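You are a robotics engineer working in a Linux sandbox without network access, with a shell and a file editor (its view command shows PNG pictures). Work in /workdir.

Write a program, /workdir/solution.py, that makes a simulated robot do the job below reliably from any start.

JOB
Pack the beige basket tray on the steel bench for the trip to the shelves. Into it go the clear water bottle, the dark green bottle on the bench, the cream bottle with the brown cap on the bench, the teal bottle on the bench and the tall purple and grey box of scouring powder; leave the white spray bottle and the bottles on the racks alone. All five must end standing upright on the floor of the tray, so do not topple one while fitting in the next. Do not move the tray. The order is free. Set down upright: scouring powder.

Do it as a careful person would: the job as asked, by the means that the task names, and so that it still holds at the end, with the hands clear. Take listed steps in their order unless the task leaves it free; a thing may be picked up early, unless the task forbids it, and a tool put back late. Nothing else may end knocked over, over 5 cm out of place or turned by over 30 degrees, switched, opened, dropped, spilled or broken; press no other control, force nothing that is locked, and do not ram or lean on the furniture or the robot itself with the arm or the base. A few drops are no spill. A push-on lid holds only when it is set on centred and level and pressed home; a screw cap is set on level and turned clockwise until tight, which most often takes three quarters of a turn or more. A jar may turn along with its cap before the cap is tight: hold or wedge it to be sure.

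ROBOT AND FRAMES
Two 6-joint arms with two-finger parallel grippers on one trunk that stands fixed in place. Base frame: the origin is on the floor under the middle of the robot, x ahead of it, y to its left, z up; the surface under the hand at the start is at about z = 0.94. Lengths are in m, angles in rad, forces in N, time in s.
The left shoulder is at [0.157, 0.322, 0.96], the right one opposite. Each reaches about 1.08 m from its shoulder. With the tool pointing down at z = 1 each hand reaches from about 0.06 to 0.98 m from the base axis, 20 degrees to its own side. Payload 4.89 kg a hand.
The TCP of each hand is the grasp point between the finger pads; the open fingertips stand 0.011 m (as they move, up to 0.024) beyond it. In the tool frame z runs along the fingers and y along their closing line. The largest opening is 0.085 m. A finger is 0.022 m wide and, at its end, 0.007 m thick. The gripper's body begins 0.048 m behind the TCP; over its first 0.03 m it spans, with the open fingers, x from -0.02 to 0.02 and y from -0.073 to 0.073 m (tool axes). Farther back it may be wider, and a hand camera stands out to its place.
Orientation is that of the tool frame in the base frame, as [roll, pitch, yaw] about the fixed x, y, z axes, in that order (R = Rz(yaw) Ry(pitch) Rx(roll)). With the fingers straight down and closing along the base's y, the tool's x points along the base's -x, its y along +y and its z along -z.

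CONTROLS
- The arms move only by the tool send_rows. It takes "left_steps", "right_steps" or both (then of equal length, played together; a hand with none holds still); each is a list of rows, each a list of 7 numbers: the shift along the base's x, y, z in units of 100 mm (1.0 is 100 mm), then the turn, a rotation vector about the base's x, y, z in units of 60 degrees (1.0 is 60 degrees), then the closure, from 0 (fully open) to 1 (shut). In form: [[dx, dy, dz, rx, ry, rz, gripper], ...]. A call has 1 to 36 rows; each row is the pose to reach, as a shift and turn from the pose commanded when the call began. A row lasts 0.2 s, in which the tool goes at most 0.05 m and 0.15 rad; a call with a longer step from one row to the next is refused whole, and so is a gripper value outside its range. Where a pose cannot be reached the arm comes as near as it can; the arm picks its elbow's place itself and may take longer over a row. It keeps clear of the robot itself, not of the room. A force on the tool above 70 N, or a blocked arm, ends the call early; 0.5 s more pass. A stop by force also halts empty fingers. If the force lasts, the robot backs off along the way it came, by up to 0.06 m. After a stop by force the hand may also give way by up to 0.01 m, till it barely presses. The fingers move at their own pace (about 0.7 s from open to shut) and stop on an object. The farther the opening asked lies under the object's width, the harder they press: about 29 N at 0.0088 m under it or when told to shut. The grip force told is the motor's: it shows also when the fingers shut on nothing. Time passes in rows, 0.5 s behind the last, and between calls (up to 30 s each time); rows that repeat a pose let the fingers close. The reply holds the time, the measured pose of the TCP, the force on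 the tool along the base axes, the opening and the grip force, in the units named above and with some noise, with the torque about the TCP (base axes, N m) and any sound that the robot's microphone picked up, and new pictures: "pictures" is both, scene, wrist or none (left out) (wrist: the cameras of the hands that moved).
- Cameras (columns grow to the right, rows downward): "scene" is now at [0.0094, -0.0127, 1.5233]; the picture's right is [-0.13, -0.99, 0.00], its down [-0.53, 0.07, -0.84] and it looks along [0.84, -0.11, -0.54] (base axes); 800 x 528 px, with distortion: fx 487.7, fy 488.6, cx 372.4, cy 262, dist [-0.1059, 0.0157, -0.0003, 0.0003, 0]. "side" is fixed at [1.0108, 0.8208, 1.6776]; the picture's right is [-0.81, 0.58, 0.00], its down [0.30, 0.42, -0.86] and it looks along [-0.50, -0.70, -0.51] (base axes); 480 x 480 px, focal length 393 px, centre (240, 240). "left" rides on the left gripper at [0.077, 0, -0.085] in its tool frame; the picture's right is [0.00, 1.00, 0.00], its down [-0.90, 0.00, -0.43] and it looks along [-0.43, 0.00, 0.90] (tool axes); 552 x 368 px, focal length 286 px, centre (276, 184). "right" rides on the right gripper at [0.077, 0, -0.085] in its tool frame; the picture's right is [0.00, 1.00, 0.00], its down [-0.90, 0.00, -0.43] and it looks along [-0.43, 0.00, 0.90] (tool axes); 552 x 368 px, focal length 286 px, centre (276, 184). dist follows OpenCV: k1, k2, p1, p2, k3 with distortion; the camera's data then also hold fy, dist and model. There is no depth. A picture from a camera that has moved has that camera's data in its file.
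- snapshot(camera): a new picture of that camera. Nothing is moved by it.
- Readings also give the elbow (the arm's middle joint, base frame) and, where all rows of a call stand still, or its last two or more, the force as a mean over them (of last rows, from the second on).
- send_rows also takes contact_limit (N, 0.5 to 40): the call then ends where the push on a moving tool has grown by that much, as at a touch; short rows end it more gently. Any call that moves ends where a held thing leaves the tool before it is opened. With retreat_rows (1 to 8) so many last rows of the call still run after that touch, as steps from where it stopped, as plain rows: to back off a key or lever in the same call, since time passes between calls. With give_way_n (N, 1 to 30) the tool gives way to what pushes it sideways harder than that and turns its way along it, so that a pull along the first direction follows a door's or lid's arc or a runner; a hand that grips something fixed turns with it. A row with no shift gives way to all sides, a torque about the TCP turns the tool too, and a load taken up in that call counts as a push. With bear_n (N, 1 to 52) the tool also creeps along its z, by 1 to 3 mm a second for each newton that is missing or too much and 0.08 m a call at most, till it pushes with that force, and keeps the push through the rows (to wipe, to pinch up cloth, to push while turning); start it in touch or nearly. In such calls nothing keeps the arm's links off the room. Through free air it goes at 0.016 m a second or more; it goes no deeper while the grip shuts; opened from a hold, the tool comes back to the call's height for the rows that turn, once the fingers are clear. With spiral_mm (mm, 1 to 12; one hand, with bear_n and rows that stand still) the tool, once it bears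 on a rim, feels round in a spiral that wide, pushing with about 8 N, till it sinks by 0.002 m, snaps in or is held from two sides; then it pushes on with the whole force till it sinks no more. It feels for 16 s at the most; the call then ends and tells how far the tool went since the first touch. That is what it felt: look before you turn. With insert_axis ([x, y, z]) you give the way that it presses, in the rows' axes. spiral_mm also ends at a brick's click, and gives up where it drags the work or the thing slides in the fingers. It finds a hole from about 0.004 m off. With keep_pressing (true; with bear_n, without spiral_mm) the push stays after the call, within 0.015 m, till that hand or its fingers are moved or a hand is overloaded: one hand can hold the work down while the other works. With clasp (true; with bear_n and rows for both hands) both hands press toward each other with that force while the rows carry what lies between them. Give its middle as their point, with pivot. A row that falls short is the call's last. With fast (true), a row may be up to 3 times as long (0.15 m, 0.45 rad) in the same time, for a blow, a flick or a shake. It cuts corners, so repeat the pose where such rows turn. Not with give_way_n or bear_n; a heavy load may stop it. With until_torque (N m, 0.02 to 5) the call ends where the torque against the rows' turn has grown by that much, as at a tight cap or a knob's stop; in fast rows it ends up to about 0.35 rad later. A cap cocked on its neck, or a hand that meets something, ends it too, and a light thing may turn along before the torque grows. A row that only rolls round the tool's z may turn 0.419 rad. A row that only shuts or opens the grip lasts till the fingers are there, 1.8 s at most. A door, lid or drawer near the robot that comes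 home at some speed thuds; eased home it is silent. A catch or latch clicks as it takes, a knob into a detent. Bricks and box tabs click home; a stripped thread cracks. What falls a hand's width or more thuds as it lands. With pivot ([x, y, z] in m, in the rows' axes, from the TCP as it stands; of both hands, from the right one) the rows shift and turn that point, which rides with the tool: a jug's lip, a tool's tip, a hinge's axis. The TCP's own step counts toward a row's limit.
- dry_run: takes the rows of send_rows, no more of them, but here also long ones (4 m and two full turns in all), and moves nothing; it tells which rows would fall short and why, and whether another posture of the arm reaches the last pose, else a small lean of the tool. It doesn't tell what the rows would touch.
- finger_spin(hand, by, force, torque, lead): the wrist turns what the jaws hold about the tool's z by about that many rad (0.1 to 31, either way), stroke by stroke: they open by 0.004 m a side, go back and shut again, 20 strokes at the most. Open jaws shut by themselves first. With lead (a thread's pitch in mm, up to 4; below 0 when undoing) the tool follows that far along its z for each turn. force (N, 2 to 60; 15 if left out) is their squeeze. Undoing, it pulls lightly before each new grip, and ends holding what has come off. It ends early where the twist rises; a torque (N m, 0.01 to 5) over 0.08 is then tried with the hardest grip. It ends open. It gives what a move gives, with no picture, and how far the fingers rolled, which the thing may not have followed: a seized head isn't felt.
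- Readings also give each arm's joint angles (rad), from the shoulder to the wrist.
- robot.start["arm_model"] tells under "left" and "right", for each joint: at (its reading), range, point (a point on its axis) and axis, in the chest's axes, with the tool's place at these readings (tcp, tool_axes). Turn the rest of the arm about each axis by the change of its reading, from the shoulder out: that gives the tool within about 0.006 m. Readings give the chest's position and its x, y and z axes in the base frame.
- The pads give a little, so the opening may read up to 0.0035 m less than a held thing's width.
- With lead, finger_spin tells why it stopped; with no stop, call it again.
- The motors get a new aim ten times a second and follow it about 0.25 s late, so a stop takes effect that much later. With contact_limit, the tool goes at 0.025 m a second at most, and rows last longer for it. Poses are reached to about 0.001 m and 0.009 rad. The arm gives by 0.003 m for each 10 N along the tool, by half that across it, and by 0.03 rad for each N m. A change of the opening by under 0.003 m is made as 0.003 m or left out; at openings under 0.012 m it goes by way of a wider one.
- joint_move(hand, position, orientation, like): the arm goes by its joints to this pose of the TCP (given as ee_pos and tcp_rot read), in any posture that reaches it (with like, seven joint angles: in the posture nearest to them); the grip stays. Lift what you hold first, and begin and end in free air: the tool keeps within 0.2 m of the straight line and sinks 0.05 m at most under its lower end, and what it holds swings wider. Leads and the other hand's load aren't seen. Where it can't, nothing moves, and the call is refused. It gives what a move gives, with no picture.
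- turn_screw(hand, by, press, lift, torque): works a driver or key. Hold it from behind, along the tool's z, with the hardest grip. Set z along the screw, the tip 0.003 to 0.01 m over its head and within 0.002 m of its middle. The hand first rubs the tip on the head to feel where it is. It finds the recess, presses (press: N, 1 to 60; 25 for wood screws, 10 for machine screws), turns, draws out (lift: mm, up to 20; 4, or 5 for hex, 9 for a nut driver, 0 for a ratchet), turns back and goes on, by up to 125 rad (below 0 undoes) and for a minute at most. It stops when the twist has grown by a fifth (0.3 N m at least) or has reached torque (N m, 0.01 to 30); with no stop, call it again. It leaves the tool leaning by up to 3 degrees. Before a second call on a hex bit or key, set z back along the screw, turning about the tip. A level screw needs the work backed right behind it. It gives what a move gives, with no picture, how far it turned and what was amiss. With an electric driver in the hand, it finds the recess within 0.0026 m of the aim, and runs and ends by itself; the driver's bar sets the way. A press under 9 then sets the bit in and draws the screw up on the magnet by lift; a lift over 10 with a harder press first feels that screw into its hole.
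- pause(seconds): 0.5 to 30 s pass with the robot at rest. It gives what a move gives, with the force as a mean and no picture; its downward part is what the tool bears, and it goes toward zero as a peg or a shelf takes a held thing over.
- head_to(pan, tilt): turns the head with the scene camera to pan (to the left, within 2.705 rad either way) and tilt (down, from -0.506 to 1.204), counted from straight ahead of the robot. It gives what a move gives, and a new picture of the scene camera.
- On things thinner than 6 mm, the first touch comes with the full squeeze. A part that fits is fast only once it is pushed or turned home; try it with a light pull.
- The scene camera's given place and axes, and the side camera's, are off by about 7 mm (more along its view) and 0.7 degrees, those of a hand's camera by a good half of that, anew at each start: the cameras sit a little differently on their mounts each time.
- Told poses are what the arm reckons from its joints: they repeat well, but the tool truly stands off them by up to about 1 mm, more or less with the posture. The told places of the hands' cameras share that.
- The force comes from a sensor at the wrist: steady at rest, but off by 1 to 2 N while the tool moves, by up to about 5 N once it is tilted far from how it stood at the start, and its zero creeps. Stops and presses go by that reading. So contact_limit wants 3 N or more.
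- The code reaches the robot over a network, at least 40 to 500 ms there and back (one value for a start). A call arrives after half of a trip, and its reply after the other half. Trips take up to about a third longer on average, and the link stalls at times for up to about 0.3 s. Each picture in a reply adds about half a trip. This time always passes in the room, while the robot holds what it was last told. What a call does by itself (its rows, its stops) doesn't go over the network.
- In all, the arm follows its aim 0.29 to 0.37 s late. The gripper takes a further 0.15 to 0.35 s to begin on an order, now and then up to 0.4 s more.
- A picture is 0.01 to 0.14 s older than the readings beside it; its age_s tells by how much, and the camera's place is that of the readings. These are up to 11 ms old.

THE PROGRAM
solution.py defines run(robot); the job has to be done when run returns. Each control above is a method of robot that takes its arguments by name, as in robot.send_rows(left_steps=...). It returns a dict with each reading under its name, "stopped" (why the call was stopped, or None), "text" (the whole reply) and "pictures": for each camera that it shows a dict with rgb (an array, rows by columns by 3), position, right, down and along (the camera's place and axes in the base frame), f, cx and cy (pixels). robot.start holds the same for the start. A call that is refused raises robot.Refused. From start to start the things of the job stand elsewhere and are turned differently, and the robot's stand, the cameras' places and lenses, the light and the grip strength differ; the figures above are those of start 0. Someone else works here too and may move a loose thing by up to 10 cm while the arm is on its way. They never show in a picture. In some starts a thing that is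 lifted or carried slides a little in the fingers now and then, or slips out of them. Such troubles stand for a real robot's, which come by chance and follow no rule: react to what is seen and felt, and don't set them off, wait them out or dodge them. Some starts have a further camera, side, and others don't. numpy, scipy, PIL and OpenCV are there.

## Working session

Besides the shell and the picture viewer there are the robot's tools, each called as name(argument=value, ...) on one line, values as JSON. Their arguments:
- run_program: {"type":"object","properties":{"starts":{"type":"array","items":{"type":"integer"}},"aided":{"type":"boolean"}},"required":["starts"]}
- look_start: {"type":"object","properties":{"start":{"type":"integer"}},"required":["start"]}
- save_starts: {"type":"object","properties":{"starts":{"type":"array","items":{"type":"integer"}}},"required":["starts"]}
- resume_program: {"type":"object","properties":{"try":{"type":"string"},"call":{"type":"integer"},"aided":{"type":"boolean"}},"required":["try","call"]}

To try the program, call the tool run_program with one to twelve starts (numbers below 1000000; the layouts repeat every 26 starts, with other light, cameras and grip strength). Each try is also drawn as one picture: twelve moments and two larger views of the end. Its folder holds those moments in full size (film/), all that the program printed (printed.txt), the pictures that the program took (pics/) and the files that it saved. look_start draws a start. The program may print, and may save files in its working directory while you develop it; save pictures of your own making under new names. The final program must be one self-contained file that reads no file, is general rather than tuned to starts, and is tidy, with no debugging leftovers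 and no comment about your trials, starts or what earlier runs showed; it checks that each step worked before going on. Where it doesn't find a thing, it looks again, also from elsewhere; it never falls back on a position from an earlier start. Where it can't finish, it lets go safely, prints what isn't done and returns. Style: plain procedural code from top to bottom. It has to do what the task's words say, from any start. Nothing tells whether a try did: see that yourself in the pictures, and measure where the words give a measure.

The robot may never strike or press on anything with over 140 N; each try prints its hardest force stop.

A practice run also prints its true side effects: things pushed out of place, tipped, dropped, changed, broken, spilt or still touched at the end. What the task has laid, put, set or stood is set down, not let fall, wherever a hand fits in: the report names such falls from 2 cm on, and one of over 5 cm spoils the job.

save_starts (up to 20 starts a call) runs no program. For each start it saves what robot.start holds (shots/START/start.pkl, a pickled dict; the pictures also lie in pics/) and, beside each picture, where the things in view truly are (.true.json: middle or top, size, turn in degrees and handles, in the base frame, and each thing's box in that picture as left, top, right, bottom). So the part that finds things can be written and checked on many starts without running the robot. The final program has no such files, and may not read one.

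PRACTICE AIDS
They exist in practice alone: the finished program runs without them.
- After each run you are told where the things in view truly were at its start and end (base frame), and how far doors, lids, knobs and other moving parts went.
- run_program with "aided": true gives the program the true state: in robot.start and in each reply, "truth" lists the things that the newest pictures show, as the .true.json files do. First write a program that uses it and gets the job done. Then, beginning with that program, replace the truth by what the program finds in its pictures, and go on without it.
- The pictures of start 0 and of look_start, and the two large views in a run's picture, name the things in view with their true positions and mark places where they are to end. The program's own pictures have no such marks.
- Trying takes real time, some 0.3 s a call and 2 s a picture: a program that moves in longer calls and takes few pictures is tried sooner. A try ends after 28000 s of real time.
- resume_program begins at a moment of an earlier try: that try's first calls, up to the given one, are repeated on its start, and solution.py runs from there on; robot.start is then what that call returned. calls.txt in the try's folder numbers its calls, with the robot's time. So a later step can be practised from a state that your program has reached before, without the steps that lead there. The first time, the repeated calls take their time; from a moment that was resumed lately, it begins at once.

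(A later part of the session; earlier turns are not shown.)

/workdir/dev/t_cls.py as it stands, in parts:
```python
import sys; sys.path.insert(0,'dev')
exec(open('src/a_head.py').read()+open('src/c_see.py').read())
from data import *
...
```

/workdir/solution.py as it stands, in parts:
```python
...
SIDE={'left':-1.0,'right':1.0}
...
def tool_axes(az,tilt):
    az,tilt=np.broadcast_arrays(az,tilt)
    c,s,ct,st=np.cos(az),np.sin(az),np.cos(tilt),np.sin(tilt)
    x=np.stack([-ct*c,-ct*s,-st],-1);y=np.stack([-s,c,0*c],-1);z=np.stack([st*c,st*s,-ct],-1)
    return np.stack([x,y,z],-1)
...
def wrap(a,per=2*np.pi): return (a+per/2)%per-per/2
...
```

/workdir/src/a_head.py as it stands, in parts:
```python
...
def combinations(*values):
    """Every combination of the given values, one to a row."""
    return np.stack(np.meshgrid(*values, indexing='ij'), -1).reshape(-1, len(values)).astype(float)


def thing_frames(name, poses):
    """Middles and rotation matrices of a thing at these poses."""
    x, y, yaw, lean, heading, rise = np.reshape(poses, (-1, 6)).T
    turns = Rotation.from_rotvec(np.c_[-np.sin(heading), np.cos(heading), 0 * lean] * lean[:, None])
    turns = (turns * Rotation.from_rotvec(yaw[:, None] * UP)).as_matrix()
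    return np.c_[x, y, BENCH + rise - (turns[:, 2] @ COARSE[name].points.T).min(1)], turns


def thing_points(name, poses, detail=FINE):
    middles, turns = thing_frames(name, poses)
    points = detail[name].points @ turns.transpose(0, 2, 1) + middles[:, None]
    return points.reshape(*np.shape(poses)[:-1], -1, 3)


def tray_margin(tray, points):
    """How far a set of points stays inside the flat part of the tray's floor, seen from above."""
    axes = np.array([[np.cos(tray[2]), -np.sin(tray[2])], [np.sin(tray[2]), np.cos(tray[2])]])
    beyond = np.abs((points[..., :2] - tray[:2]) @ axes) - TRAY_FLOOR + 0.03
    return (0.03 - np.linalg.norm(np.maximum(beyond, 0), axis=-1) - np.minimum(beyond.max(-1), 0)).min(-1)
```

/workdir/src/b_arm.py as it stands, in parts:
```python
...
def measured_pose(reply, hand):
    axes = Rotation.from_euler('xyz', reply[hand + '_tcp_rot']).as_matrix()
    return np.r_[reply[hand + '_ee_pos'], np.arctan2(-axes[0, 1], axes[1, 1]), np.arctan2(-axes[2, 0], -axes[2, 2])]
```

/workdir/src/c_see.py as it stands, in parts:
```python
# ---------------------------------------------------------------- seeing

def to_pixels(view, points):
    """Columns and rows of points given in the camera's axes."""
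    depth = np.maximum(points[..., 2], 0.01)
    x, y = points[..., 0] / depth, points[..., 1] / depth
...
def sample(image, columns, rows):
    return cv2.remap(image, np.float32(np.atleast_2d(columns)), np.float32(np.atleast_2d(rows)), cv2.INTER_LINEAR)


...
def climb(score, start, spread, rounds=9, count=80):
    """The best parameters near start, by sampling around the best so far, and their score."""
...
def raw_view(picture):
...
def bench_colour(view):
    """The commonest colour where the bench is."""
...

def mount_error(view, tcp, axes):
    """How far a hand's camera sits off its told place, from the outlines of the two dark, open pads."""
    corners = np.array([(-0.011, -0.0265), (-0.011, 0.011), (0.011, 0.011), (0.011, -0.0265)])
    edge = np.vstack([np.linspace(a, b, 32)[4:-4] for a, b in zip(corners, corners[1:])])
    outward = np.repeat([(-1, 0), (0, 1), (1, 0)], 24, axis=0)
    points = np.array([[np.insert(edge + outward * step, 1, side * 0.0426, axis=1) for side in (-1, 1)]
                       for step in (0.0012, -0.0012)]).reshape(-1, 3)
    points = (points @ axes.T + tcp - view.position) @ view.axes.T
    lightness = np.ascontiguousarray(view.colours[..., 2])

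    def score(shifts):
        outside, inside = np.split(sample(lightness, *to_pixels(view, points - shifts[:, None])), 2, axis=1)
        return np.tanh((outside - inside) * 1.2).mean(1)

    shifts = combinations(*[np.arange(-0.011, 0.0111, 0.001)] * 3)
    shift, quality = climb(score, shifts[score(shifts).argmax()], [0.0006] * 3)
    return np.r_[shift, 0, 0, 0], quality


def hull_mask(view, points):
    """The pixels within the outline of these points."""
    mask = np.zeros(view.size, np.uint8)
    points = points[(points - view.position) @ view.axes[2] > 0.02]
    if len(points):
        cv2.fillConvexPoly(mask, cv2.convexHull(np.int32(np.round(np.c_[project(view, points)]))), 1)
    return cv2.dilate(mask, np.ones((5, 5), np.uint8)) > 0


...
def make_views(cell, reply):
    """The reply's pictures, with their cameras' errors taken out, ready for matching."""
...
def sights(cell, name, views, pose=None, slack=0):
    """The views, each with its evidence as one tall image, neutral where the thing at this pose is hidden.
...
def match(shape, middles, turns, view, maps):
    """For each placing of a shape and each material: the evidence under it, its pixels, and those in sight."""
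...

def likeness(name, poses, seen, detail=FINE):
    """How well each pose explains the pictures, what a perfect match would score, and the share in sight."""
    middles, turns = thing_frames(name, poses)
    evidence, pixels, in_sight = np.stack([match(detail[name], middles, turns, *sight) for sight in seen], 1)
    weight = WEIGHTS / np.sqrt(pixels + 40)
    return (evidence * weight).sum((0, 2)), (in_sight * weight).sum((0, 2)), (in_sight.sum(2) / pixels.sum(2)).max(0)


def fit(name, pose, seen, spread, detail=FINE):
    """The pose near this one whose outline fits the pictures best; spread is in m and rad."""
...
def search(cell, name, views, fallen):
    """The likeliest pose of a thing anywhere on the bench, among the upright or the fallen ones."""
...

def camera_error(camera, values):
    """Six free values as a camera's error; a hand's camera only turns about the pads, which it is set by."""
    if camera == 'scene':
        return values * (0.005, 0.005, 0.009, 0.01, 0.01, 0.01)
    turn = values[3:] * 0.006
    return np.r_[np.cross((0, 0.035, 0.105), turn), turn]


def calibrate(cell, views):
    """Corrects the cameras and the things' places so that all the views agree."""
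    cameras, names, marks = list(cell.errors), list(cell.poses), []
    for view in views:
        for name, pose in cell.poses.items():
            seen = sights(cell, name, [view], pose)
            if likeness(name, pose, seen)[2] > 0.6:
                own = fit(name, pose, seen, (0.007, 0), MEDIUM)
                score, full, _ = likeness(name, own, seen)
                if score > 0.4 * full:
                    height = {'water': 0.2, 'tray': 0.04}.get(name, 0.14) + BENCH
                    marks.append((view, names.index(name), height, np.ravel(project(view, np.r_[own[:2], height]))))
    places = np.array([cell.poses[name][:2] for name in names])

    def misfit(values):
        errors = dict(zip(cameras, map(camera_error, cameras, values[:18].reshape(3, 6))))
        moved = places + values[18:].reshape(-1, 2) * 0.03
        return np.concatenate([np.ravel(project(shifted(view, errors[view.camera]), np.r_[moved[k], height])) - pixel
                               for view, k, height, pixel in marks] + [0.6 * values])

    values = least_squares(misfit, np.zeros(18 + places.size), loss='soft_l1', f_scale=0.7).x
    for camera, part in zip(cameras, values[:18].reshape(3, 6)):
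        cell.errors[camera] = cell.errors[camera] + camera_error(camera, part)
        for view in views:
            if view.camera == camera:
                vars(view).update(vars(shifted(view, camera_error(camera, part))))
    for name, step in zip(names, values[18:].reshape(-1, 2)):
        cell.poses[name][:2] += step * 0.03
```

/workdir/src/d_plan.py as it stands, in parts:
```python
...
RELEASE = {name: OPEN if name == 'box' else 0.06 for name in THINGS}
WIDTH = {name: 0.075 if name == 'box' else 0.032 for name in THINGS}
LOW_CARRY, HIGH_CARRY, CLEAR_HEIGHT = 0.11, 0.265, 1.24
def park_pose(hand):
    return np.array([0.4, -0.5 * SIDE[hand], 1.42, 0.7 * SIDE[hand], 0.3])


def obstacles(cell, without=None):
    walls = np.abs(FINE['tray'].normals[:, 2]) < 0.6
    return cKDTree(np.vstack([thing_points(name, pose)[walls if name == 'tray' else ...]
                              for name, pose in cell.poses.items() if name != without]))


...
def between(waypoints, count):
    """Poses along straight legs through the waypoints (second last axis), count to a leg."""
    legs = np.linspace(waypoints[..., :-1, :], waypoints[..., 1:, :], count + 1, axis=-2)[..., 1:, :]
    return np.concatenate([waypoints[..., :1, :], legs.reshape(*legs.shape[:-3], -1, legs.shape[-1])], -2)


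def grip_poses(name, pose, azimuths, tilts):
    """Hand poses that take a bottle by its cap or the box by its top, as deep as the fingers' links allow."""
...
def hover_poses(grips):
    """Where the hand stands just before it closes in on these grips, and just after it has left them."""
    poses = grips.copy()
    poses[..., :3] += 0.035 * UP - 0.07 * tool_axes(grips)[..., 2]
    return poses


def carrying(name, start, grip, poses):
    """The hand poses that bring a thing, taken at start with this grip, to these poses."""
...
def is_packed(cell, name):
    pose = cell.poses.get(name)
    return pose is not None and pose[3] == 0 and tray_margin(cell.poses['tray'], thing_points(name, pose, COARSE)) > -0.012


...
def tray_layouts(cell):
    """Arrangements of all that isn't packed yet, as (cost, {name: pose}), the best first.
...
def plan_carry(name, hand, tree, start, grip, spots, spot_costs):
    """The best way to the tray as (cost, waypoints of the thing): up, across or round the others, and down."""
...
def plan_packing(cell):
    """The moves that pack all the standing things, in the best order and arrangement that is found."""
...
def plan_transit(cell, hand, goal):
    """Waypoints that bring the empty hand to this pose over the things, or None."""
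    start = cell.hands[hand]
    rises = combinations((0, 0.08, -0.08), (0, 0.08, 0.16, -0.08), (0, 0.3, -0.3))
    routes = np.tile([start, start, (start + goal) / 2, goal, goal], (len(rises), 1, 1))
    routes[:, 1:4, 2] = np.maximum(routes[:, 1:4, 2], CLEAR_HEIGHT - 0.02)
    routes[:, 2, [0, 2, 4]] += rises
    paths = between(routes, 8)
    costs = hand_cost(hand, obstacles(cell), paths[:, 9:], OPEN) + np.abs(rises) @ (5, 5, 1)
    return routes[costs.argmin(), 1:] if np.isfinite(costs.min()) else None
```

```bash
cd /workdir; python3 - <<'E'
s=open('src/c_see.py').read()
a=s.index('def mount_error'); b=s.index('def hull_mask')
s=s[:a]+'''def mount_error(hand, replies):
    """How far a hand's camera sits off its told place, from the outlines of the two dark, open pads."""
    corners = np.array([(-0.011, -0.0265), (-0.011, 0.011), (0.011, 0.011), (0.011, -0.0265)])
    edge = np.vstack([np.linspace(a, b, 32)[4:-4] for a, b in zip(corners, corners[1:])])
    outward = np.repeat([(-1, 0), (0, 1), (1, 0)], 24, axis=0)
    pads = np.array([[np.insert(edge + outward * step, 1, side * OPEN / 2, axis=1) for side in (-1, 1)]
                     for step in (0.0012, -0.0012)]).reshape(-1, 3)
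    seen = []
    for reply in replies:
        view = raw_view(reply['pictures'][hand])
        points = Rotation.from_euler('xyz', reply[hand + '_tcp_rot']).apply(pads) + reply[hand + '_ee_pos']
        seen.append((view, view.colours[..., 2].copy(), (points - view.position) @ view.axes.T))

    def score(shifts):
        outside, inside = np.split(np.array([sample(lightness, *to_pixels(view, points - shifts[:, None]))
                                             for view, lightness, points in seen]), 2, axis=2)
        return np.tanh((outside - inside) * 1.2).mean((0, 2))

    shifts = combinations(*[np.arange(-15, 16) * 0.001] * 3)
    return np.r_[climb(score, shifts[score(shifts).argmax()], [0.0006] * 3)[0], 0, 0, 0]


'''+s[b:]
s=s.replace('''def likeness(name, poses, seen, detail=FINE):
    """How well each pose explains the pictures, what a perfect match would score, and the share in sight."""
    middles, turns = thing_frames(name, poses)
    evidence, pixels, in_sight = np.stack([match(detail[name], middles, turns, *sight) for sight in seen], 1)
    weight = WEIGHTS / np.sqrt(pixels + 40)
    return (evidence * weight).sum((0, 2)), (in_sight * weight).sum((0, 2)), (in_sight.sum(2) / pixels.sum(2)).max(0)
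''','''def likeness(name, poses, seen, detail=FINE):
    """For each pose: how well it explains the pictures, that as a share of the most possible, and its share in sight."""
    frames = thing_frames(name, poses)
    evidence, pixels, in_sight = np.stack([match(detail[name], *frames, *sight) for sight in seen], 1)
    weight = WEIGHTS / np.sqrt(pixels + 40)
    score = (evidence * weight).sum((0, 2))
    result = np.array([score, score / (1 + (in_sight * weight).sum((0, 2))), (in_sight.sum(2) / pixels.sum(2)).max(0)])
    return result if np.ndim(poses) > 1 else result[:, 0]
''')
s=s.replace("""                score, full, _ = likeness(name, own, seen)
                if score > 0.4 * full:
""","""                if likeness(name, own, seen)[1] > GOOD_MATCH:
""")
s=s.replace("# ---------------------------------------------------------------- seeing\n","# ---------------------------------------------------------------- seeing\n\nGOOD_MATCH = 0.42\n\n")
s=s.replace('''def camera_error(''','''def locate(cell, name, views):
    """Where a thing is, standing or fallen, and how well that explains the pictures; None if it isn't seen."""
    best, best_score = None, 0
    for fallen in (False,) if name == 'tray' else (False, True):
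        pose = search(cell, name, views, fallen)
        pose = fit(name, pose, sights(cell, name, views, pose), (0.005, 0.15))
        if pose[3] < 0.12:
            pose[3] = 0
        score, quality, share = likeness(name, pose, sights(cell, name, views, pose))
        log('   locate', name, fallen, np.round(pose, 3), f'{score:.0f} q{quality:.2f} s{share:.2f}')  #DBG
        if quality > GOOD_MATCH and share > 0.3 and score > 1.15 * best_score:
            best, best_score = pose, score
            if quality > 0.6:
                break
    return best, best_score


def update(cell, views, focus=None):
    """Checks each thing against new views and refines the one in focus; tells whether something has changed."""
    changed = False
    names = [name for name in cell.poses if name != cell.held]
    matches = {name: likeness(name, cell.poses[name], sights(cell, name, views, cell.poses[name])) for name in names}
    log('  look', [v.camera for v in views], ' '.join(f'{n} q{m[1]:.2f}/{m[2]:.2f}' for n, m in matches.items()))  #DBG
    for name in sorted(names, key=lambda name: matches[name][1]):
        pose = cell.poses[name]
        seen = sights(cell, name, views, pose)
        score, quality, share = likeness(name, pose, seen)
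        if share < 0.3:
            continue
        near = fit(name, pose, seen, (0.005, 0.12), FINE if name == focus else MEDIUM)
        near_score, near_quality, _ = likeness(name, near, seen)
        shift = np.linalg.norm(near[:2] - pose[:2])
        if near_quality > GOOD_MATCH and (name == focus or near_score > 1.15 * score and near_quality > quality + 0.08):
            log('   refit', name, np.round((near - pose) * 1000), f'q{near_quality:.2f}')  #DBG
            cell.poses[name] = near
            changed |= shift > (0.015 if name == focus else 0.006)
        elif quality < 0.3:
            found, found_score = locate(cell, name, views)
            if found is not None and found_score > 1.3 * score:
                cell.poses[name], changed = found, True
            elif quality < 0.1:
                log('   LOST', name)  #DBG
                del cell.poses[name]
                changed = True
    check(cell)  #DBG
    return changed


def camera_error(''')
open('src/c_see.py','w').write(s)
s=open('src/d_plan.py').read()
s=s.replace("""    return pose is not None and pose[3] == 0 and tray_margin(cell.poses['tray'], thing_points(name, pose, COARSE)) > -0.012
""","""    if pose is None or pose[3] > 0 or pose[5] > FLOOR_RISE:
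        return False
    return tray_margin(cell.poses['tray'], thing_points(name, pose, COARSE)) > -0.012
""").replace("    start = cell.hands[hand]\n","    start = measured_pose(cell.reply, hand)\n")
open('src/d_plan.py','w').write(s)
E
cat > src/e_run.py <<'E'


# ---------------------------------------------------------------- moving

def send(cell, hand, poses, **options):
    """Plays these hand poses as rows; without poses the hand stands still while the fingers move."""
    turn = Rotation.from_euler('xyz', cell.reply[hand + '_tcp_rot'])
    rows = np.zeros((4, 6)) if poses is None else np.c_[
        (poses[:, :3] - cell.reply[hand + '_ee_pos']) / 0.1,
        (Rotation.from_matrix(tool_axes(poses)) * turn.inv()).as_rotvec() / (np.pi / 3)]
    rows = [row + [cell.closure[hand]] for row in rows.tolist()]
    cell.reply = cell.robot.send_rows(**{hand + '_steps': rows}, **options)
    trace(cell, hand, poses)  #DBG


def go(cell, hand, waypoints, speed=0.2, **options):
    """Moves a hand through waypoints, easing in and out; tells whether it got there."""
    route = np.vstack([measured_pose(cell.reply, hand), waypoints])
    steps = np.diff(route, axis=0)
    times = np.maximum(np.linalg.norm(steps[:, :3], axis=1) / speed, np.linalg.norm(steps[:, 3:], axis=1) / min(0.6, 4 * speed))
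    times = np.r_[0, np.cumsum(times + 1e-6)]
    count = int(times[-1] / 0.2) + 3
    pace = np.cumsum(np.minimum(np.minimum(np.arange(count), np.arange(count)[::-1]) + 1, 3))
    poses = np.stack([np.interp(pace / pace[-1] * times[-1], times, column) for column in route.T], 1)
    for part in np.array_split(poses, -(-count // 36)):
        send(cell, hand, part, **options)
        if cell.reply['stopped'] or np.linalg.norm(cell.reply[hand + '_ee_pos'] - part[-1, :3]) > 0.012:
            return False
    return True


def set_fingers(cell, hand, opening):
    """Opens the fingers that far, or shuts them with 0; returns the opening that they come to."""
    cell.closure[hand] = 1 - opening / OPEN
    send(cell, hand, None)
    if opening and cell.reply[hand + '_width'] < opening - 0.004:
        send(cell, hand, None)
    return cell.reply[hand + '_width']


def holds(cell, hand, name):
    return abs(cell.reply[hand + '_width'] - WIDTH[name]) < 0.005


def travel(cell, hand, goal):
    """Brings the empty hand over the things to a pose; tells whether it got there."""
    if np.abs(measured_pose(cell.reply, hand) - goal).max() < 0.02:
        return True
    route = plan_transit(cell, hand, goal)
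    return route is not None and go(cell, hand, route)


def park(cell, hand):
    """Brings the empty hand back to its place beside the work, with its fingers open."""
    here = measured_pose(cell.reply, hand)
    if here[2] < CLEAR_HEIGHT - 0.03:
        go(cell, hand, [np.r_[here[:2], CLEAR_HEIGHT - 0.02, here[3:]]], 0.1)
    cell.closure[hand] = 0.0
    if not travel(cell, hand, park_pose(hand)):
        here = measured_pose(cell.reply, hand)
        go(cell, hand, [np.r_[(3 * here[:2] + park_pose(hand)[:2]) / 4, 1.36, here[3:]], park_pose(hand)], 0.12)


def pictures(cell, cameras):
    """A reply that holds new pictures of these cameras."""
    replies = [cell.robot.snapshot(camera=camera) for camera in cameras]
    record(replies)  #DBG
    return {**cell.reply, 'pictures': {camera: reply['pictures'][camera] for camera, reply in zip(cameras, replies)}}


def look(cell, *cameras):
    return make_views(cell, pictures(cell, cameras))


# ---------------------------------------------------------------- the job

HEAD_TILT = 0.68


def first_survey(cell):
    """Parks the arms, finds the things and sets the cameras right."""
    for hand in SIDE:
        here = measured_pose(cell.reply, hand)
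        go(cell, hand, [np.r_[here[:2], 1.34, here[3:]], park_pose(hand)])
    cell.robot.head_to(pan=0, tilt=HEAD_TILT)
    parked = pictures(cell, ('scene', *SIDE))
    cell.bench = {camera: bench_colour(raw_view(picture)) for camera, picture in parked['pictures'].items()}
    cell.errors = {'scene': np.zeros(6), **{hand: mount_error(hand, (cell.robot.start, parked)) for hand in SIDE}}
    views = make_views(cell, parked)
    for name in ('tray', *THINGS):
        pose = search(cell, name, views, False)
        if likeness(name, pose, sights(cell, name, views, slack=2))[1] > GOOD_MATCH:
            cell.poses[name] = pose
        log('   first', name, np.round(pose, 3), np.round(likeness(name, pose, sights(cell, name, views, slack=2)), 2))  #DBG
    if cell.poses:
        calibrate(cell, views + make_views(cell, cell.robot.start))
    for name, pose in cell.poses.items():
        cell.poses[name] = fit(name, pose, sights(cell, name, views, pose), (0.003, 0.2))
    log('errors', {c: np.round(e * 1000, 1).tolist() for c, e in cell.errors.items()})  #DBG
    update(cell, views)
    return views


def find_missing(cell, views):
    """Looks for what isn't known, in these views and then from further places."""
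    for hand, x, y in ((None, 0, 0), ('left', 0.5, 0.1), ('right', 0.5, -0.1), ('left', 0.6, 0.45), ('right', 0.6, -0.45)):
        if hand:
            cell.robot.head_to(pan=y, tilt=HEAD_TILT)
            views = views[:3] + look(cell, 'scene')
            cell.robot.head_to(pan=0, tilt=HEAD_TILT)
            travel(cell, hand, np.array([x, y, 1.42, 0, 0.05]))
            views += look(cell, hand)
            park(cell, hand)
        for name in OUTLINES:
            if name not in cell.poses:
                pose, _ = locate(cell, name, views)
                if pose is not None:
                    cell.poses[name] = pose
        if len(cell.poses) == len(OUTLINES):
            return


def next_move(cell):
    """The next thing to do: fallen things are stood up first, as they may lie in the way of the others."""
    fallen = [name for name in THINGS if name in cell.poses and cell.poses[name][3] > 0]
    for move in sorted((plan_move(cell, name) for name in fallen), key=lambda move: move.cost):
        if np.isfinite(move.cost):
            return move
    standing = [name for name in THINGS if name in cell.poses and name not in fallen and not is_packed(cell, name)]
    return next(iter(plan_packing(cell)), None) if standing else None


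def take(cell, move):
    """Looks at the thing from close by and grips it; returns the move as corrected, or None if that failed."""
    name, hand = move.name, move.hand
    if not travel(cell, hand, hover_poses(move.grip)):
        return None
    for _ in range(3):
        if update(cell, look(cell, hand, 'scene'), name):
            return None
        pose, before = cell.poses[name], move.grip
        turn = (pose - move.start)[4 if pose[3] > 0 else 2] * (pose[3] > 0 or name == 'box')
        move = plan_move(cell, name, move.path[-1], [(0, hand, grip_poses(name, pose, before[3] + turn, before[4]))])
        if not np.isfinite(move.cost) or not go(cell, hand, [hover_poses(move.grip)], 0.1):
            return None
        if np.linalg.norm(move.grip[:3] - before[:3]) < 0.006 and abs(turn) < 0.06:
            break
    if go(cell, hand, [move.grip], 0.025, contact_limit=6):
        seen = sights(cell, name, look(cell, hand), move.start, slack=3)
        log('  at grip', np.round(likeness(name, move.start, seen), 2))  #DBG
        if likeness(name, move.start, seen)[1] > GOOD_MATCH:
            set_fingers(cell, hand, 0)
            if holds(cell, hand, name):
                return move
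    let_go(cell, hand, OPEN)
    return None


def let_go(cell, hand, opening):
    """Opens the fingers and draws the hand back the way that it closes in."""
    set_fingers(cell, hand, opening)
    go(cell, hand, [hover_poses(measured_pose(cell.reply, hand))], 0.06)


def carry(cell, move, poses, speed):
    """Moves the held thing through these poses; tells whether it got there and is still held."""
    arrived = go(cell, move.hand, carrying(move.name, move.start, move.grip, np.array(poses)), speed)
    return arrived and holds(cell, move.hand, move.name)


def lower(cell, move, pose):
    """Lowers the held thing till it is borne; tells whether that happened at the height of this pose."""
    goal = carrying(move.name, move.start, move.grip, pose)
    last = np.inf
    for _ in range(4):
        arrived = go(cell, move.hand, [goal - (0, 0, 0.01, 0, 0)], 0.025, contact_limit=4)
        above = cell.reply[move.hand + '_ee_pos'][2] - goal[2]
        if not holds(cell, move.hand, move.name):
            return False
        if arrived or above < 0.006 or last - above < 0.003:
            return above < 0.035
        last = above
    return False


def bring(cell, move):
    """Takes the gripped thing along its way and sets it down; tells whether it then stands where it should."""
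    name, hand = move.name, move.hand
    if move.start[3] > 0:
        return carry(cell, move, move.path[1:-1], 0.06) and lower(cell, move, move.path[-1])
    for _ in range(3):
        if not (carry(cell, move, move.path[1:2], 0.05) and carry(cell, move, between(move.path[1:4], 4), 0.1)):
            return False
        cell.poses[name] = move.path[3]
        if not update(cell, look(cell, hand, 'scene')):
            if lower(cell, move, move.path[4]):
                return True
            if not carry(cell, move, move.path[3:4], 0.05):
                return False
            update(cell, look(cell, hand, 'scene'), 'tray')
        if 'tray' not in cell.poses:
            return False
        grip = [(0, hand, carrying(name, move.start, move.grip, move.path[3]))]
        move = min((plan_move(cell, name, layout[name], grip) for _, layout in tray_layouts(cell)[:4]), key=lambda m: m.cost)
        if not np.isfinite(move.cost):
            return False
    return False


def handle(cell, move):
    """Does one move from the grip to the release, and leaves the hand empty whatever happens."""
    name, hand = move.name, move.hand
    move = take(cell, move)
    if move is None:
        return
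    cell.held = name
    done = bring(cell, move)
    if not done and cell.reply[hand + '_width'] > 0.02:
        set_aside(cell, move)
    cell.held = None
    here = measured_pose(cell.reply, hand)
    if done or cell.reply[hand + '_width'] > 0.02:
        let_go(cell, hand, RELEASE[name])
    cell.poses[name] = held_pose(move, here)
    log('  handled', name, done, np.round(cell.poses[name], 3))  #DBG


def held_pose(move, here):
    """Where the gripped thing would stand under the hand at this pose."""
    end = move.path[-1] + (here[3] - carrying(move.name, move.start, move.grip, move.path[-1])[3]) * np.array([0, 0, 1, 0, 1, 0])
    end[:2] += (here - carrying(move.name, move.start, move.grip, end))[:2]
    return end


def set_aside(cell, move):
    """Puts a thing that can't be brought further back where it was taken."""
    name, hand = move.name, move.hand
    if move.start[3] > 0:
        lower(cell, move, held_pose(move, measured_pose(cell.reply, hand)))
        return
    here = held_pose(move, measured_pose(cell.reply, hand))
    if np.linalg.norm(here[:2] - move.start[:2]) > 0.01:
        here[5] = LOW_CARRY
        _, path = plan_carry(name, hand, obstacles(cell, name), here, carrying(name, move.start, move.grip, here),
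                             move.start[None], np.zeros(1))
        carry(cell, move, move.path[3:0:-1] if path is None else between(path[1:4], 4), 0.1)
    lower(cell, move, move.start)


def run(robot):
    cell = SimpleNamespace(robot=robot, reply=robot.start, closure={hand: 0.0 for hand in SIDE}, poses={}, held=None)
    views = first_survey(cell)
    for _ in range(25):
        if len(cell.poses) < len(OUTLINES):
            find_missing(cell, views)
        move = next_move(cell) if 'tray' in cell.poses else None
        if move is None:
            break
        log(f'MOVE {move.name} {move.hand} c{move.cost:.1f}', np.round(move.grip, 3), np.round(move.path[-1], 3))  #DBG
        handle(cell, move)
        park(cell, move.hand)
        views = look(cell, 'scene', *SIDE)
        update(cell, views)
    left = [name for name in THINGS if 'tray' not in cell.poses or not is_packed(cell, name)]
    print('Not standing in the tray: ' + ', '.join(left) if left else 'All five things stand upright in the tray.')
E
cat > src/z_dbg.py <<'E'


import pickle, time, traceback
LOG, DATA, TRUTH = [], [], {}
NAMES = {'scouring powder box': 'box', 'tile cleaner bottle': 'cream', 'toilet cleaner bottle': 'teal', 'floor cleaner bottle': 'green', 'water bottle': 'water', 'beige tray': 'tray'}
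def log(*a): LOG.append(' '.join(map(str, a)))
def note(r):
    for t in r.get('truth') or []:
        if t['name'] in NAMES: TRUTH[NAMES[t['name']]] = t
def trace(cell, hand, poses):
    r = cell.reply
    err = '' if poses is None else np.round((measured_pose(r, hand) - poses[-1]) * 1000).astype(int)
    log(f"    t={r['time']} {hand} n={0 if poses is None else len(poses)} {np.round(r[hand + '_ee_pos'], 3)} {err} w={r[hand + '_width']} F={r[hand + '_force']}", ('STOP ' + r['stopped'][:75]) if r['stopped'] else '')
def record(replies):
    for r in replies:
        note(r)
        DATA.append({**{k: v for k, v in r.items() if k != 'pictures'}, 'pictures': {c: {k: v for k, v in p.items() if k != 'rgb'} for c, p in r['pictures'].items()}, 'known': dict(TRUTH)})
def check(cell):
    DATA.append({'pictures': {}, 'known': dict(TRUTH), 'cell': {k: pickle.loads(pickle.dumps(v)) for k, v in vars(cell).items() if k in ('poses', 'errors', 'bench', 'held')}})
    out = []
    for n, p in cell.poses.items():
        if n in TRUTH:
            t = TRUTH[n]; c = np.array((t.get('centre') or t['top'])[:2])
            out.append(f"{n} {(p[0] - c[0]) * 1000:.0f},{(p[1] - c[1]) * 1000:.0f},{0 if n == 'water' else np.degrees(wrap(p[2] - np.radians(t['yaw']), np.pi / 2 if n == 'box' else np.pi)):.0f}" + (f" lean {np.degrees(p[3]):.0f}/{t.get('tilt')}" if p[3] or t.get('tilt', 0) > 2 else ''))
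    if out: log('   err', ' | '.join(out))
real_run = run
def run(robot):
    t0 = time.process_time()
    try: real_run(robot)
    except Exception: print(traceback.format_exc())
    finally:
        open('log.txt', 'w').write('\n'.join(LOG) + '\n'); pickle.dump(DATA, open('data.pkl', 'wb'))
        print(f'cpu {time.process_time() - t0:.0f}s moves', sum(l.startswith('MOVE') for l in LOG), 'slips', sum('left the tool' in l for l in LOG), 'locates', sum('locate' in l for l in LOG))
E
cat > build.sh <<'E'
#!/bin/bash
cd /workdir
if [ "$1" = final ]; then cat src/[a-e]_*.py | grep -v '#DBG' > solution.py; else cat src/*.py $1 > solution.py; fi
python3 -m py_compile solution.py && wc -l solution.py
E
chmod +x build.sh; ./build.sh
```

```text
1094 solution.py
```

run_program(starts=[0], aided=true)

```text
start 0: the program ran to its end; ended at 542 s after 182 calls; force stops 0; side effects: none; picture: runs/008_start0/film.png
truly, at the start (base frame, m): scouring powder box middle [0.866, 0.297, 1.04], turned 0.0 degrees; beige tray top [0.744, -0.136, 0.943], turned 51.0 degrees; tile cleaner bottle middle [0.829, 0.18, 1.051], turned 173.0 degrees; toilet cleaner bottle middle [0.77, -0.48, 1.051], turned 158.0 degrees; floor cleaner bottle middle [0.559, -0.566, 1.051], turned -171.0 degrees; water bottle middle [0.473, 0.282, 1.046], turned 2.0 degrees; bottle cap middle [0.559, -0.566, 1.156], turned -171.0 degrees; bottle cap middle [0.77, -0.48, 1.156], turned 158.0 degrees; lid middle [0.473, 0.282, 1.15], turned 2.0 degrees; basket tray middle [0.744, -0.136, 0.978], turned 51.0 degrees
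truly, at the end (base frame, m): scouring powder box middle [0.82, -0.081, 1.043], turned -8.0 degrees; beige tray top [0.744, -0.136, 0.943], turned 51.0 degrees; tile cleaner bottle middle [0.637, -0.168, 1.054], turned 89.0 degrees; toilet cleaner bottle middle [0.802, -0.188, 1.054], turned -122.0 degrees; floor cleaner bottle middle [0.722, -0.259, 1.054], turned 138.0 degrees; water bottle middle [0.709, -0.07, 1.049], turned -44.0 degrees
truly, parts that move: price checker switch turns from 8 (shut) to -8 (open) degrees: 8 at the start, 8 to 8 on the way, 8 at the end; kitchen scale tare button slides from 0 (shut) to 2 (open) mm: -0 at the start, -0 to -0 on the way, -0 at the end; top drawer unit drawer slides from 0 (shut) to 465 (open) mm: 0 at the start, 0 to 0 on the way, 0 at the end; print key slides from 0 (shut) to 3 (open) mm: -0 at the start, -0 to -0 on the way, -0 at the end; printer switch turns from 8 (shut) to -8 (open) degrees: 8 at the start, 8 to 8 on the way, 8 at the end
All five things stand upright in the tray.
cpu 191s moves 16 slips 1 locates 2
```

```bash
cd /workdir; cut -c1-170 runs/008_start0/log.txt | head -120
```

```text
    t=3.2 left n=12 [0.4   0.499 1.42 ] [-1 -1  0  1 -2] w=0.0852 F=[-0.3, 0.3, -0.9] 
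    t=6.7 right n=13 [ 0.4  -0.5   1.42] [ 0  0  0 -4  5] w=0.0852 F=[0.2, 0.7, -0.1] 
   first tray [ 0.748 -0.132  0.867  0.     0.     0.   ] [272.01   0.88   1.  ]
   first cream [ 0.829  0.182 -0.155  0.     0.     0.   ] [194.03   0.92   1.  ]
   first box [0.862 0.298 1.555 0.    0.    0.   ] [259.78   0.91   1.  ]
   first teal [ 0.769 -0.48  -0.342  0.     0.     0.   ] [180.72   0.93   1.  ]
   first green [ 0.558 -0.566  0.296  0.     0.     0.   ] [74.83  0.8   1.  ]
   first water [0.471 0.284 0.741 0.    0.    0.   ] [198.78   0.9    1.  ]
errors {'scene': [0.2, -3.7, 7.4, -4.0, 5.7, 2.1], 'left': [1.2, -0.2, 3.5, 0.4, -7.7, -5.6], 'right': [-1.3, -0.6, 6.3, 2.0, 3.6, -1.2]}
  look ['scene', 'left', 'right'] tray q0.78/1.00 cream q0.78/1.00 box q0.82/1.00 teal q0.75/1.00 green q0.58/1.00 water q0.76/1.00
   err tray -1,-2,0 | cream -4,-3,-1 | box -4,-4,-2 | teal -3,0,0 | green -1,1,2 | water -2,-3,0
MOVE cream right c2.9 [0.819 0.172 1.162 0.662 0.9  ] [ 0.849 -0.086 -0.556  0.     0.     0.003]
    t=36.5 right n=22 [0.776 0.139 1.24 ] [ 0  1  0  4 -5] w=0.0852 F=[0.7, 2.3, 2.0] 
  look ['right', 'scene'] tray q0.83/0.81 cream q0.70/1.00 box q0.85/1.00 teal q0.00/0.00 green q0.00/0.00 water q0.79/1.00
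   refit cream [  6.   6. -55.   0.   0.   0.] q0.80
   err tray -1,-2,0 | cream 2,2,-4 | box -4,-4,-2 | teal -3,0,0 | green -1,1,2 | water -2,-3,0
    t=43.6 right n=22 [ 0.4  -0.5   1.42] [ 0  0  0 -3  2] w=0.0852 F=[0.3, 0.7, 0.2] 
  look ['scene', 'left', 'right'] tray q0.78/1.00 cream q0.64/1.00 box q0.81/1.00 teal q0.75/1.00 green q0.54/1.00 water q0.75/1.00
   refit cream [-7. -6. 53.  0.  0.  0.] q0.78
   err tray -1,-2,0 | cream -4,-3,-1 | box -4,-4,-2 | teal -3,0,0 | green -1,1,2 | water -2,-3,0
MOVE cream right c2.9 [0.819 0.172 1.162 0.663 0.9  ] [ 0.849 -0.087 -0.635  0.     0.     0.003]
    t=59.1 right n=22 [0.775 0.139 1.241] [ 0  0  0 -2 -1] w=0.0852 F=[1.1, 1.8, 1.8] 
  look ['right', 'scene'] tray q0.83/0.81 cream q0.71/1.00 box q0.85/1.00 teal q0.00/0.00 green q0.00/0.00 water q0.78/1.00
   refit cream [  7.   6. -65.   0.   0.   0.] q0.81
   err tray -1,-2,0 | cream 2,2,-5 | box -4,-4,-2 | teal -3,0,0 | green -1,1,2 | water -2,-3,0
    t=66.3 right n=22 [ 0.4   -0.501  1.42 ] [ 0 -1  0 -3  2] w=0.0852 F=[0.0, 0.8, 0.7] 
  look ['scene', 'left', 'right'] tray q0.78/1.00 cream q0.65/1.00 box q0.82/1.00 teal q0.75/1.00 green q0.54/1.00 water q0.76/1.00
   refit cream [-7. -6. 69.  0.  0.  0.] q0.78
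   err tray -1,-2,0 | cream -4,-3,-1 | box -4,-4,-2 | teal -3,0,0 | green -1,1,2 | water -2,-3,0
MOVE cream right c3.5 [0.819 0.172 1.162 0.662 0.9  ] [ 0.849 -0.09  -0.89   0.     0.     0.003]
    t=81.8 right n=22 [0.776 0.139 1.24 ] [ 0  0  0  7 -8] w=0.0852 F=[0.7, 2.2, 1.2] 
  look ['right', 'scene'] tray q0.83/0.81 cream q0.70/1.00 box q0.84/1.00 teal q0.00/0.00 green q0.00/0.00 water q0.78/1.00
   refit cream [  7.   6. -64.   0.   0.   0.] q0.81
   err tray -1,-2,0 | cream 3,3,-5 | box -4,-4,-2 | teal -3,0,0 | green -1,1,2 | water -2,-3,0
    t=89.2 right n=22 [ 0.401 -0.5    1.42 ] [ 1  0  0 -4 11] w=0.0852 F=[0.6, 1.3, 0.3] 
  look ['scene', 'left', 'right'] tray q0.78/1.00 cream q0.62/1.00 box q0.82/1.00 teal q0.75/1.00 green q0.56/1.00 water q0.76/1.00
   refit cream [-8. -6. 70.  0.  0.  0.] q0.78
   err tray -1,-2,0 | cream -4,-3,-0 | box -4,-4,-2 | teal -3,0,0 | green -1,1,2 | water -2,-3,0
MOVE cream right c3.0 [0.819 0.172 1.162 0.663 0.9  ] [ 0.85  -0.085 -0.623  0.     0.     0.003]
    t=102.9 right n=22 [0.776 0.138 1.241] [  0   0   0  -4 -11] w=0.0852 F=[1.0, 2.0, 1.6] 
  look ['right', 'scene'] tray q0.83/0.81 cream q0.72/1.00 box q0.85/1.00 teal q0.00/0.00 green q0.00/0.00 water q0.79/1.00
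   refit cream [  7.   6. -76.   0.   0.   0.] q0.81
   err tray -1,-2,0 | cream 2,2,-5 | box -4,-4,-2 | teal -3,0,0 | green -1,1,2 | water -2,-3,0
    t=109.9 right n=22 [ 0.4  -0.5   1.42] [ 0  0  0  5 11] w=0.0852 F=[0.5, 1.3, 0.7] 
  look ['scene', 'left', 'right'] tray q0.77/1.00 cream q0.65/1.00 box q0.82/1.00 teal q0.76/1.00 green q0.55/1.00 water q0.75/1.00
   refit cream [-7. -6. 72.  0.  0.  0.] q0.78
   err tray -1,-2,0 | cream -4,-3,-1 | box -4,-4,-2 | teal -3,0,0 | green -1,1,2 | water -2,-3,0
MOVE cream right c2.9 [0.819 0.172 1.162 0.663 0.9  ] [ 0.85  -0.085 -0.624  0.     0.     0.003]
    t=123.5 right n=22 [0.775 0.138 1.24 ] [ 0  0  0  6 -8] w=0.0852 F=[1.2, 1.9, 1.5] 
  look ['right', 'scene'] tray q0.83/0.81 cream q0.71/1.00 box q0.85/1.00 teal q0.00/0.00 green q0.00/0.00 water q0.78/1.00
   refit cream [  7.   6. -65.   0.   0.   0.] q0.81
   err tray -1,-2,0 | cream 2,2,-4 | box -4,-4,-2 | teal -3,0,0 | green -1,1,2 | water -2,-3,0
    t=130.7 right n=22 [ 0.4  -0.5   1.42] [ 0  0  0 -8  2] w=0.0852 F=[0.3, 1.2, 0.4] 
  look ['scene', 'left', 'right'] tray q0.78/1.00 cream q0.64/1.00 box q0.83/1.00 teal q0.75/1.00 green q0.54/1.00 water q0.77/1.00
   refit cream [-7. -6. 67.  0.  0.  0.] q0.78
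   err tray -1,-2,0 | cream -4,-3,-1 | box -4,-4,-2 | teal -3,0,0 | green -1,1,2 | water -2,-3,0
MOVE cream right c3.9 [0.819 0.172 1.162 0.662 0.9  ] [ 0.847 -0.098 -1.212  0.     0.     0.003]
    t=145.8 right n=22 [0.776 0.138 1.241] [ 0  0  0  5 -1] w=0.0852 F=[0.8, 1.9, 1.7] 
  look ['right', 'scene'] tray q0.83/0.81 cream q0.71/1.00 box q0.85/1.00 teal q0.00/0.00 green q0.00/0.00 water q0.78/1.00
   refit cream [  6.   6. -69.   0.   0.   0.] q0.81
   err tray -1,-2,0 | cream 2,2,-5 | box -4,-4,-2 | teal -3,0,0 | green -1,1,2 | water -2,-3,0
    t=153.2 right n=22 [ 0.4  -0.5   1.42] [0 0 0 1 2] w=0.0852 F=[0.5, 1.1, -0.1] 
  look ['scene', 'left', 'right'] tray q0.77/1.00 cream q0.65/1.00 box q0.82/1.00 teal q0.75/1.00 green q0.54/1.00 water q0.75/1.00
   refit cream [-6. -5. 67.  0.  0.  0.] q0.78
   err tray -1,-2,0 | cream -4,-3,-1 | box -4,-4,-2 | teal -3,0,0 | green -1,1,2 | water -2,-3,0
MOVE cream right c2.9 [0.819 0.172 1.162 0.663 0.9  ] [ 0.85  -0.086 -0.573  0.     0.     0.003]
    t=171.8 right n=22 [0.775 0.138 1.24 ] [ 0  0  0 -2 -1] w=0.0852 F=[1.0, 2.1, 1.9] 
  look ['right', 'scene'] tray q0.83/0.81 cream q0.71/1.00 box q0.85/1.00 teal q0.00/0.00 green q0.00/0.00 water q0.78/1.00
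   refit cream [  6.   5. -60.   0.   0.   0.] q0.80
   err tray -1,-2,0 | cream 2,2,-4 | box -4,-4,-2 | teal -3,0,0 | green -1,1,2 | water -2,-3,0
    t=179.2 right n=22 [ 0.401 -0.5    1.42 ] [ 1  0  0 -2  0] w=0.0852 F=[0.1, 0.7, 0.4] 
  look ['scene', 'left', 'right'] tray q0.77/1.00 cream q0.65/1.00 box q0.82/1.00 teal q0.75/1.00 green q0.54/1.00 water q0.76/1.00
   refit cream [-6. -6. 62.  0.  0.  0.] q0.78
   err tray -1,-2,0 | cream -4,-3,-1 | box -4,-4,-2 | teal -3,0,0 | green -1,1,2 | water -2,-3,0
MOVE cream right c4.0 [0.819 0.172 1.162 0.662 0.9  ] [ 0.847 -0.098 -1.223  0.     0.     0.003]
    t=195.9 right n=22 [0.775 0.139 1.241] [-1  0  0  5 -4] w=0.0852 F=[1.1, 2.2, 2.0] 
  look ['right', 'scene'] tray q0.83/0.81 cream q0.71/1.00 box q0.85/1.00 teal q0.00/0.00 green q0.00/0.00 water q0.78/1.00
   refit cream [  6.   5. -59.   0.   0.   0.] q0.81
   err tray -1,-2,0 | cream 2,2,-4 | box -4,-4,-2 | teal -3,0,0 | green -1,1,2 | water -2,-3,0
    t=203.1 right n=22 [ 0.4  -0.5   1.42] [ 0  0  0 -5  4] w=0.0852 F=[0.9, 0.7, 0.6] 
  look ['scene', 'left', 'right'] tray q0.78/1.00 cream q0.66/1.00 box q0.82/1.00 teal q0.75/1.00 green q0.54/1.00 water q0.77/1.00
   refit cream [-6. -5. 58.  0.  0.  0.] q0.78
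   err tray -1,-2,0 | cream -4,-3,-1 | box -4,-4,-2 | teal -3,0,0 | green -1,1,2 | water -2,-3,0
MOVE cream right c2.8 [0.819 0.172 1.162 0.662 0.9  ] [ 0.848 -0.085 -0.649  0.     0.     0.003]
    t=220.1 right n=22 [0.775 0.139 1.241] [-1  1  0  7 -3] w=0.0852 F=[1.0, 2.0, 2.2] 
  look ['right', 'scene'] tray q0.83/0.81 cream q0.71/1.00 box q0.85/1.00 teal q0.00/0.00 green q0.00/0.00 water q0.78/1.00
   refit cream [  6.   5. -66.   0.   0.   0.] q0.81
   err tray -1,-2,0 | cream 2,2,-4 | box -4,-4,-2 | teal -3,0,0 | green -1,1,2 | water -2,-3,0
    t=227.3 right n=22 [ 0.401 -0.5    1.42 ] [ 1  0  0 -7  5] w=0.0852 F=[0.8, 1.5, 1.2] 
  look ['scene', 'left', 'right'] tray q0.78/1.00 cream q0.66/1.00 box q0.82/1.00 teal q0.76/1.00 green q0.54/1.00 water q0.77/1.00
   refit cream [-6. -5. 67.  0.  0.  0.] q0.78
   err tray -1,-2,0 | cream -4,-3,-1 | box -4,-4,-2 | teal -3,0,0 | green -1,1,2 | water -2,-3,0
MOVE cream right c2.9 [0.819 0.172 1.162 0.662 0.9  ] [ 0.849 -0.085 -0.624  0.     0.     0.003]
    t=244.9 right n=22 [0.776 0.138 1.24 ] [ 0  0  0  1 -8] w=0.0852 F=[0.8, 2.1, 1.5] 
  look ['right', 'scene'] tray q0.83/0.81 cream q0.72/1.00 box q0.85/1.00 teal q0.00/0.00 green q0.00/0.00 water q0.78/1.00
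   refit cream [  6.   5. -61.   0.   0.   0.] q0.81
   err tray -1,-2,0 | cream 2,2,-4 | box -4,-4,-2 | teal -3,0,0 | green -1,1,2 | water -2,-3,0
    t=252.2 right n=22 [ 0.4  -0.5   1.42] [ 0  0  0 -1  7] w=0.0852 F=[0.7, 0.6, 0.7] 
  look ['scene', 'left', 'right'] tray q0.78/1.00 cream q0.66/1.00 box q0.82/1.00 teal q0.75/1.00 green q0.54/1.00 water q0.76/1.00
   refit cream [-6. -5. 57.  0.  0.  0.] q0.78
   err tray -1,-2,0 | cream -4,-3,-1 | box -4,-4,-2 | teal -3,0,0 | green -1,1,2 | water -2,-3,0
MOVE cream left c4.2 [0.819 0.175 1.163 0.192 0.7  ] [ 0.635 -0.168 -1.591  0.     0.     0.003]
    t=269.4 left n=16 [0.774 0.167 1.251] [ 0  0 -1  0  4] w=0.0852 F=[-0.7, -0.1, -0.7] 
  look ['left', 'scene'] tray q0.83/1.00 cream q0.73/0.99 box q0.80/0.96 teal q0.74/1.00 green q-0.15/0.06 water q0.78/1.00
   refit cream [7. 3. 1. 0. 0. 0.] q0.89
   err tray -1,-2,0 | cream 3,-1,-1 | box -4,-4,-2 | teal -3,0,0 | green -1,1,2 | water -2,-3,0
    t=273.5 left n=3 [0.782 0.169 1.253] [ 0  0  1 -2  4] w=0.0852 F=[-0.4, -1.0, -0.4] 
  look ['left', 'scene'] tray q0.83/1.00 cream q0.86/1.00 box q0.82/0.99 teal q0.74/1.00 green q-0.17/0.06 water q0.79/1.00
   refit cream [-1. -0.  9.  0.  0.  0.] q0.86
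   err tray -1,-2,0 | cream 2,-1,-0 | box -4,-4,-2 | teal -3,0,0 | green -1,1,2 | water -2,-3,0
    t=277.4 left n=3 [0.781 0.169 1.252] [ 0  0  0  0 -5] w=0.0852 F=[-0.6, -1.3, -1.3] 
    t=282.7 left n=22 [0.824 0.179 1.163] [ 0  0  0  0 -5] w=0.0852 F=[-0.8, -0.2, -0.4] 
  at grip [250.12   0.89   0.7 ]
    t=285.6 left n=0 [0.824 0.179 1.163]  w=0.0319 F=[-1.4, 0.3, -0.2] 
    t=289.1 left n=13 [0.826 0.178 1.272] [ 1  0 -1 -1  0] w=0.0319 F=[-0.5, -0.4, -6.5] 
    t=295.4 left n=27 [ 0.633 -0.162  1.273] [-1 -1  0  4  2] w=0.0319 F=[0.6, -0.4, -6.4] 
  look ['left', 'scene'] tray q0.83/0.81 box q0.82/1.00 teal q0.72/1.00 green q0.51/1.00 water q0.21/0.04
   err tray -1,-2,0 | cream 0,0,-0 | box -4,-4,-2 | teal -3,0,0 | green -1,1,2 | water -2,-3,0
    t=303.1 left n=26 [ 0.634 -0.162  1.166] [ 0  0 10 -3  3] w=0.0319 F=[0.4, -0.5, -4.1] STOP stopped in row 25 (left hand): the force on the tool changed by as much as
    t=305.4 left n=0 [ 0.634 -0.162  1.166]  w=0.06 F=[0.2, -0.1, -0.8] 
```

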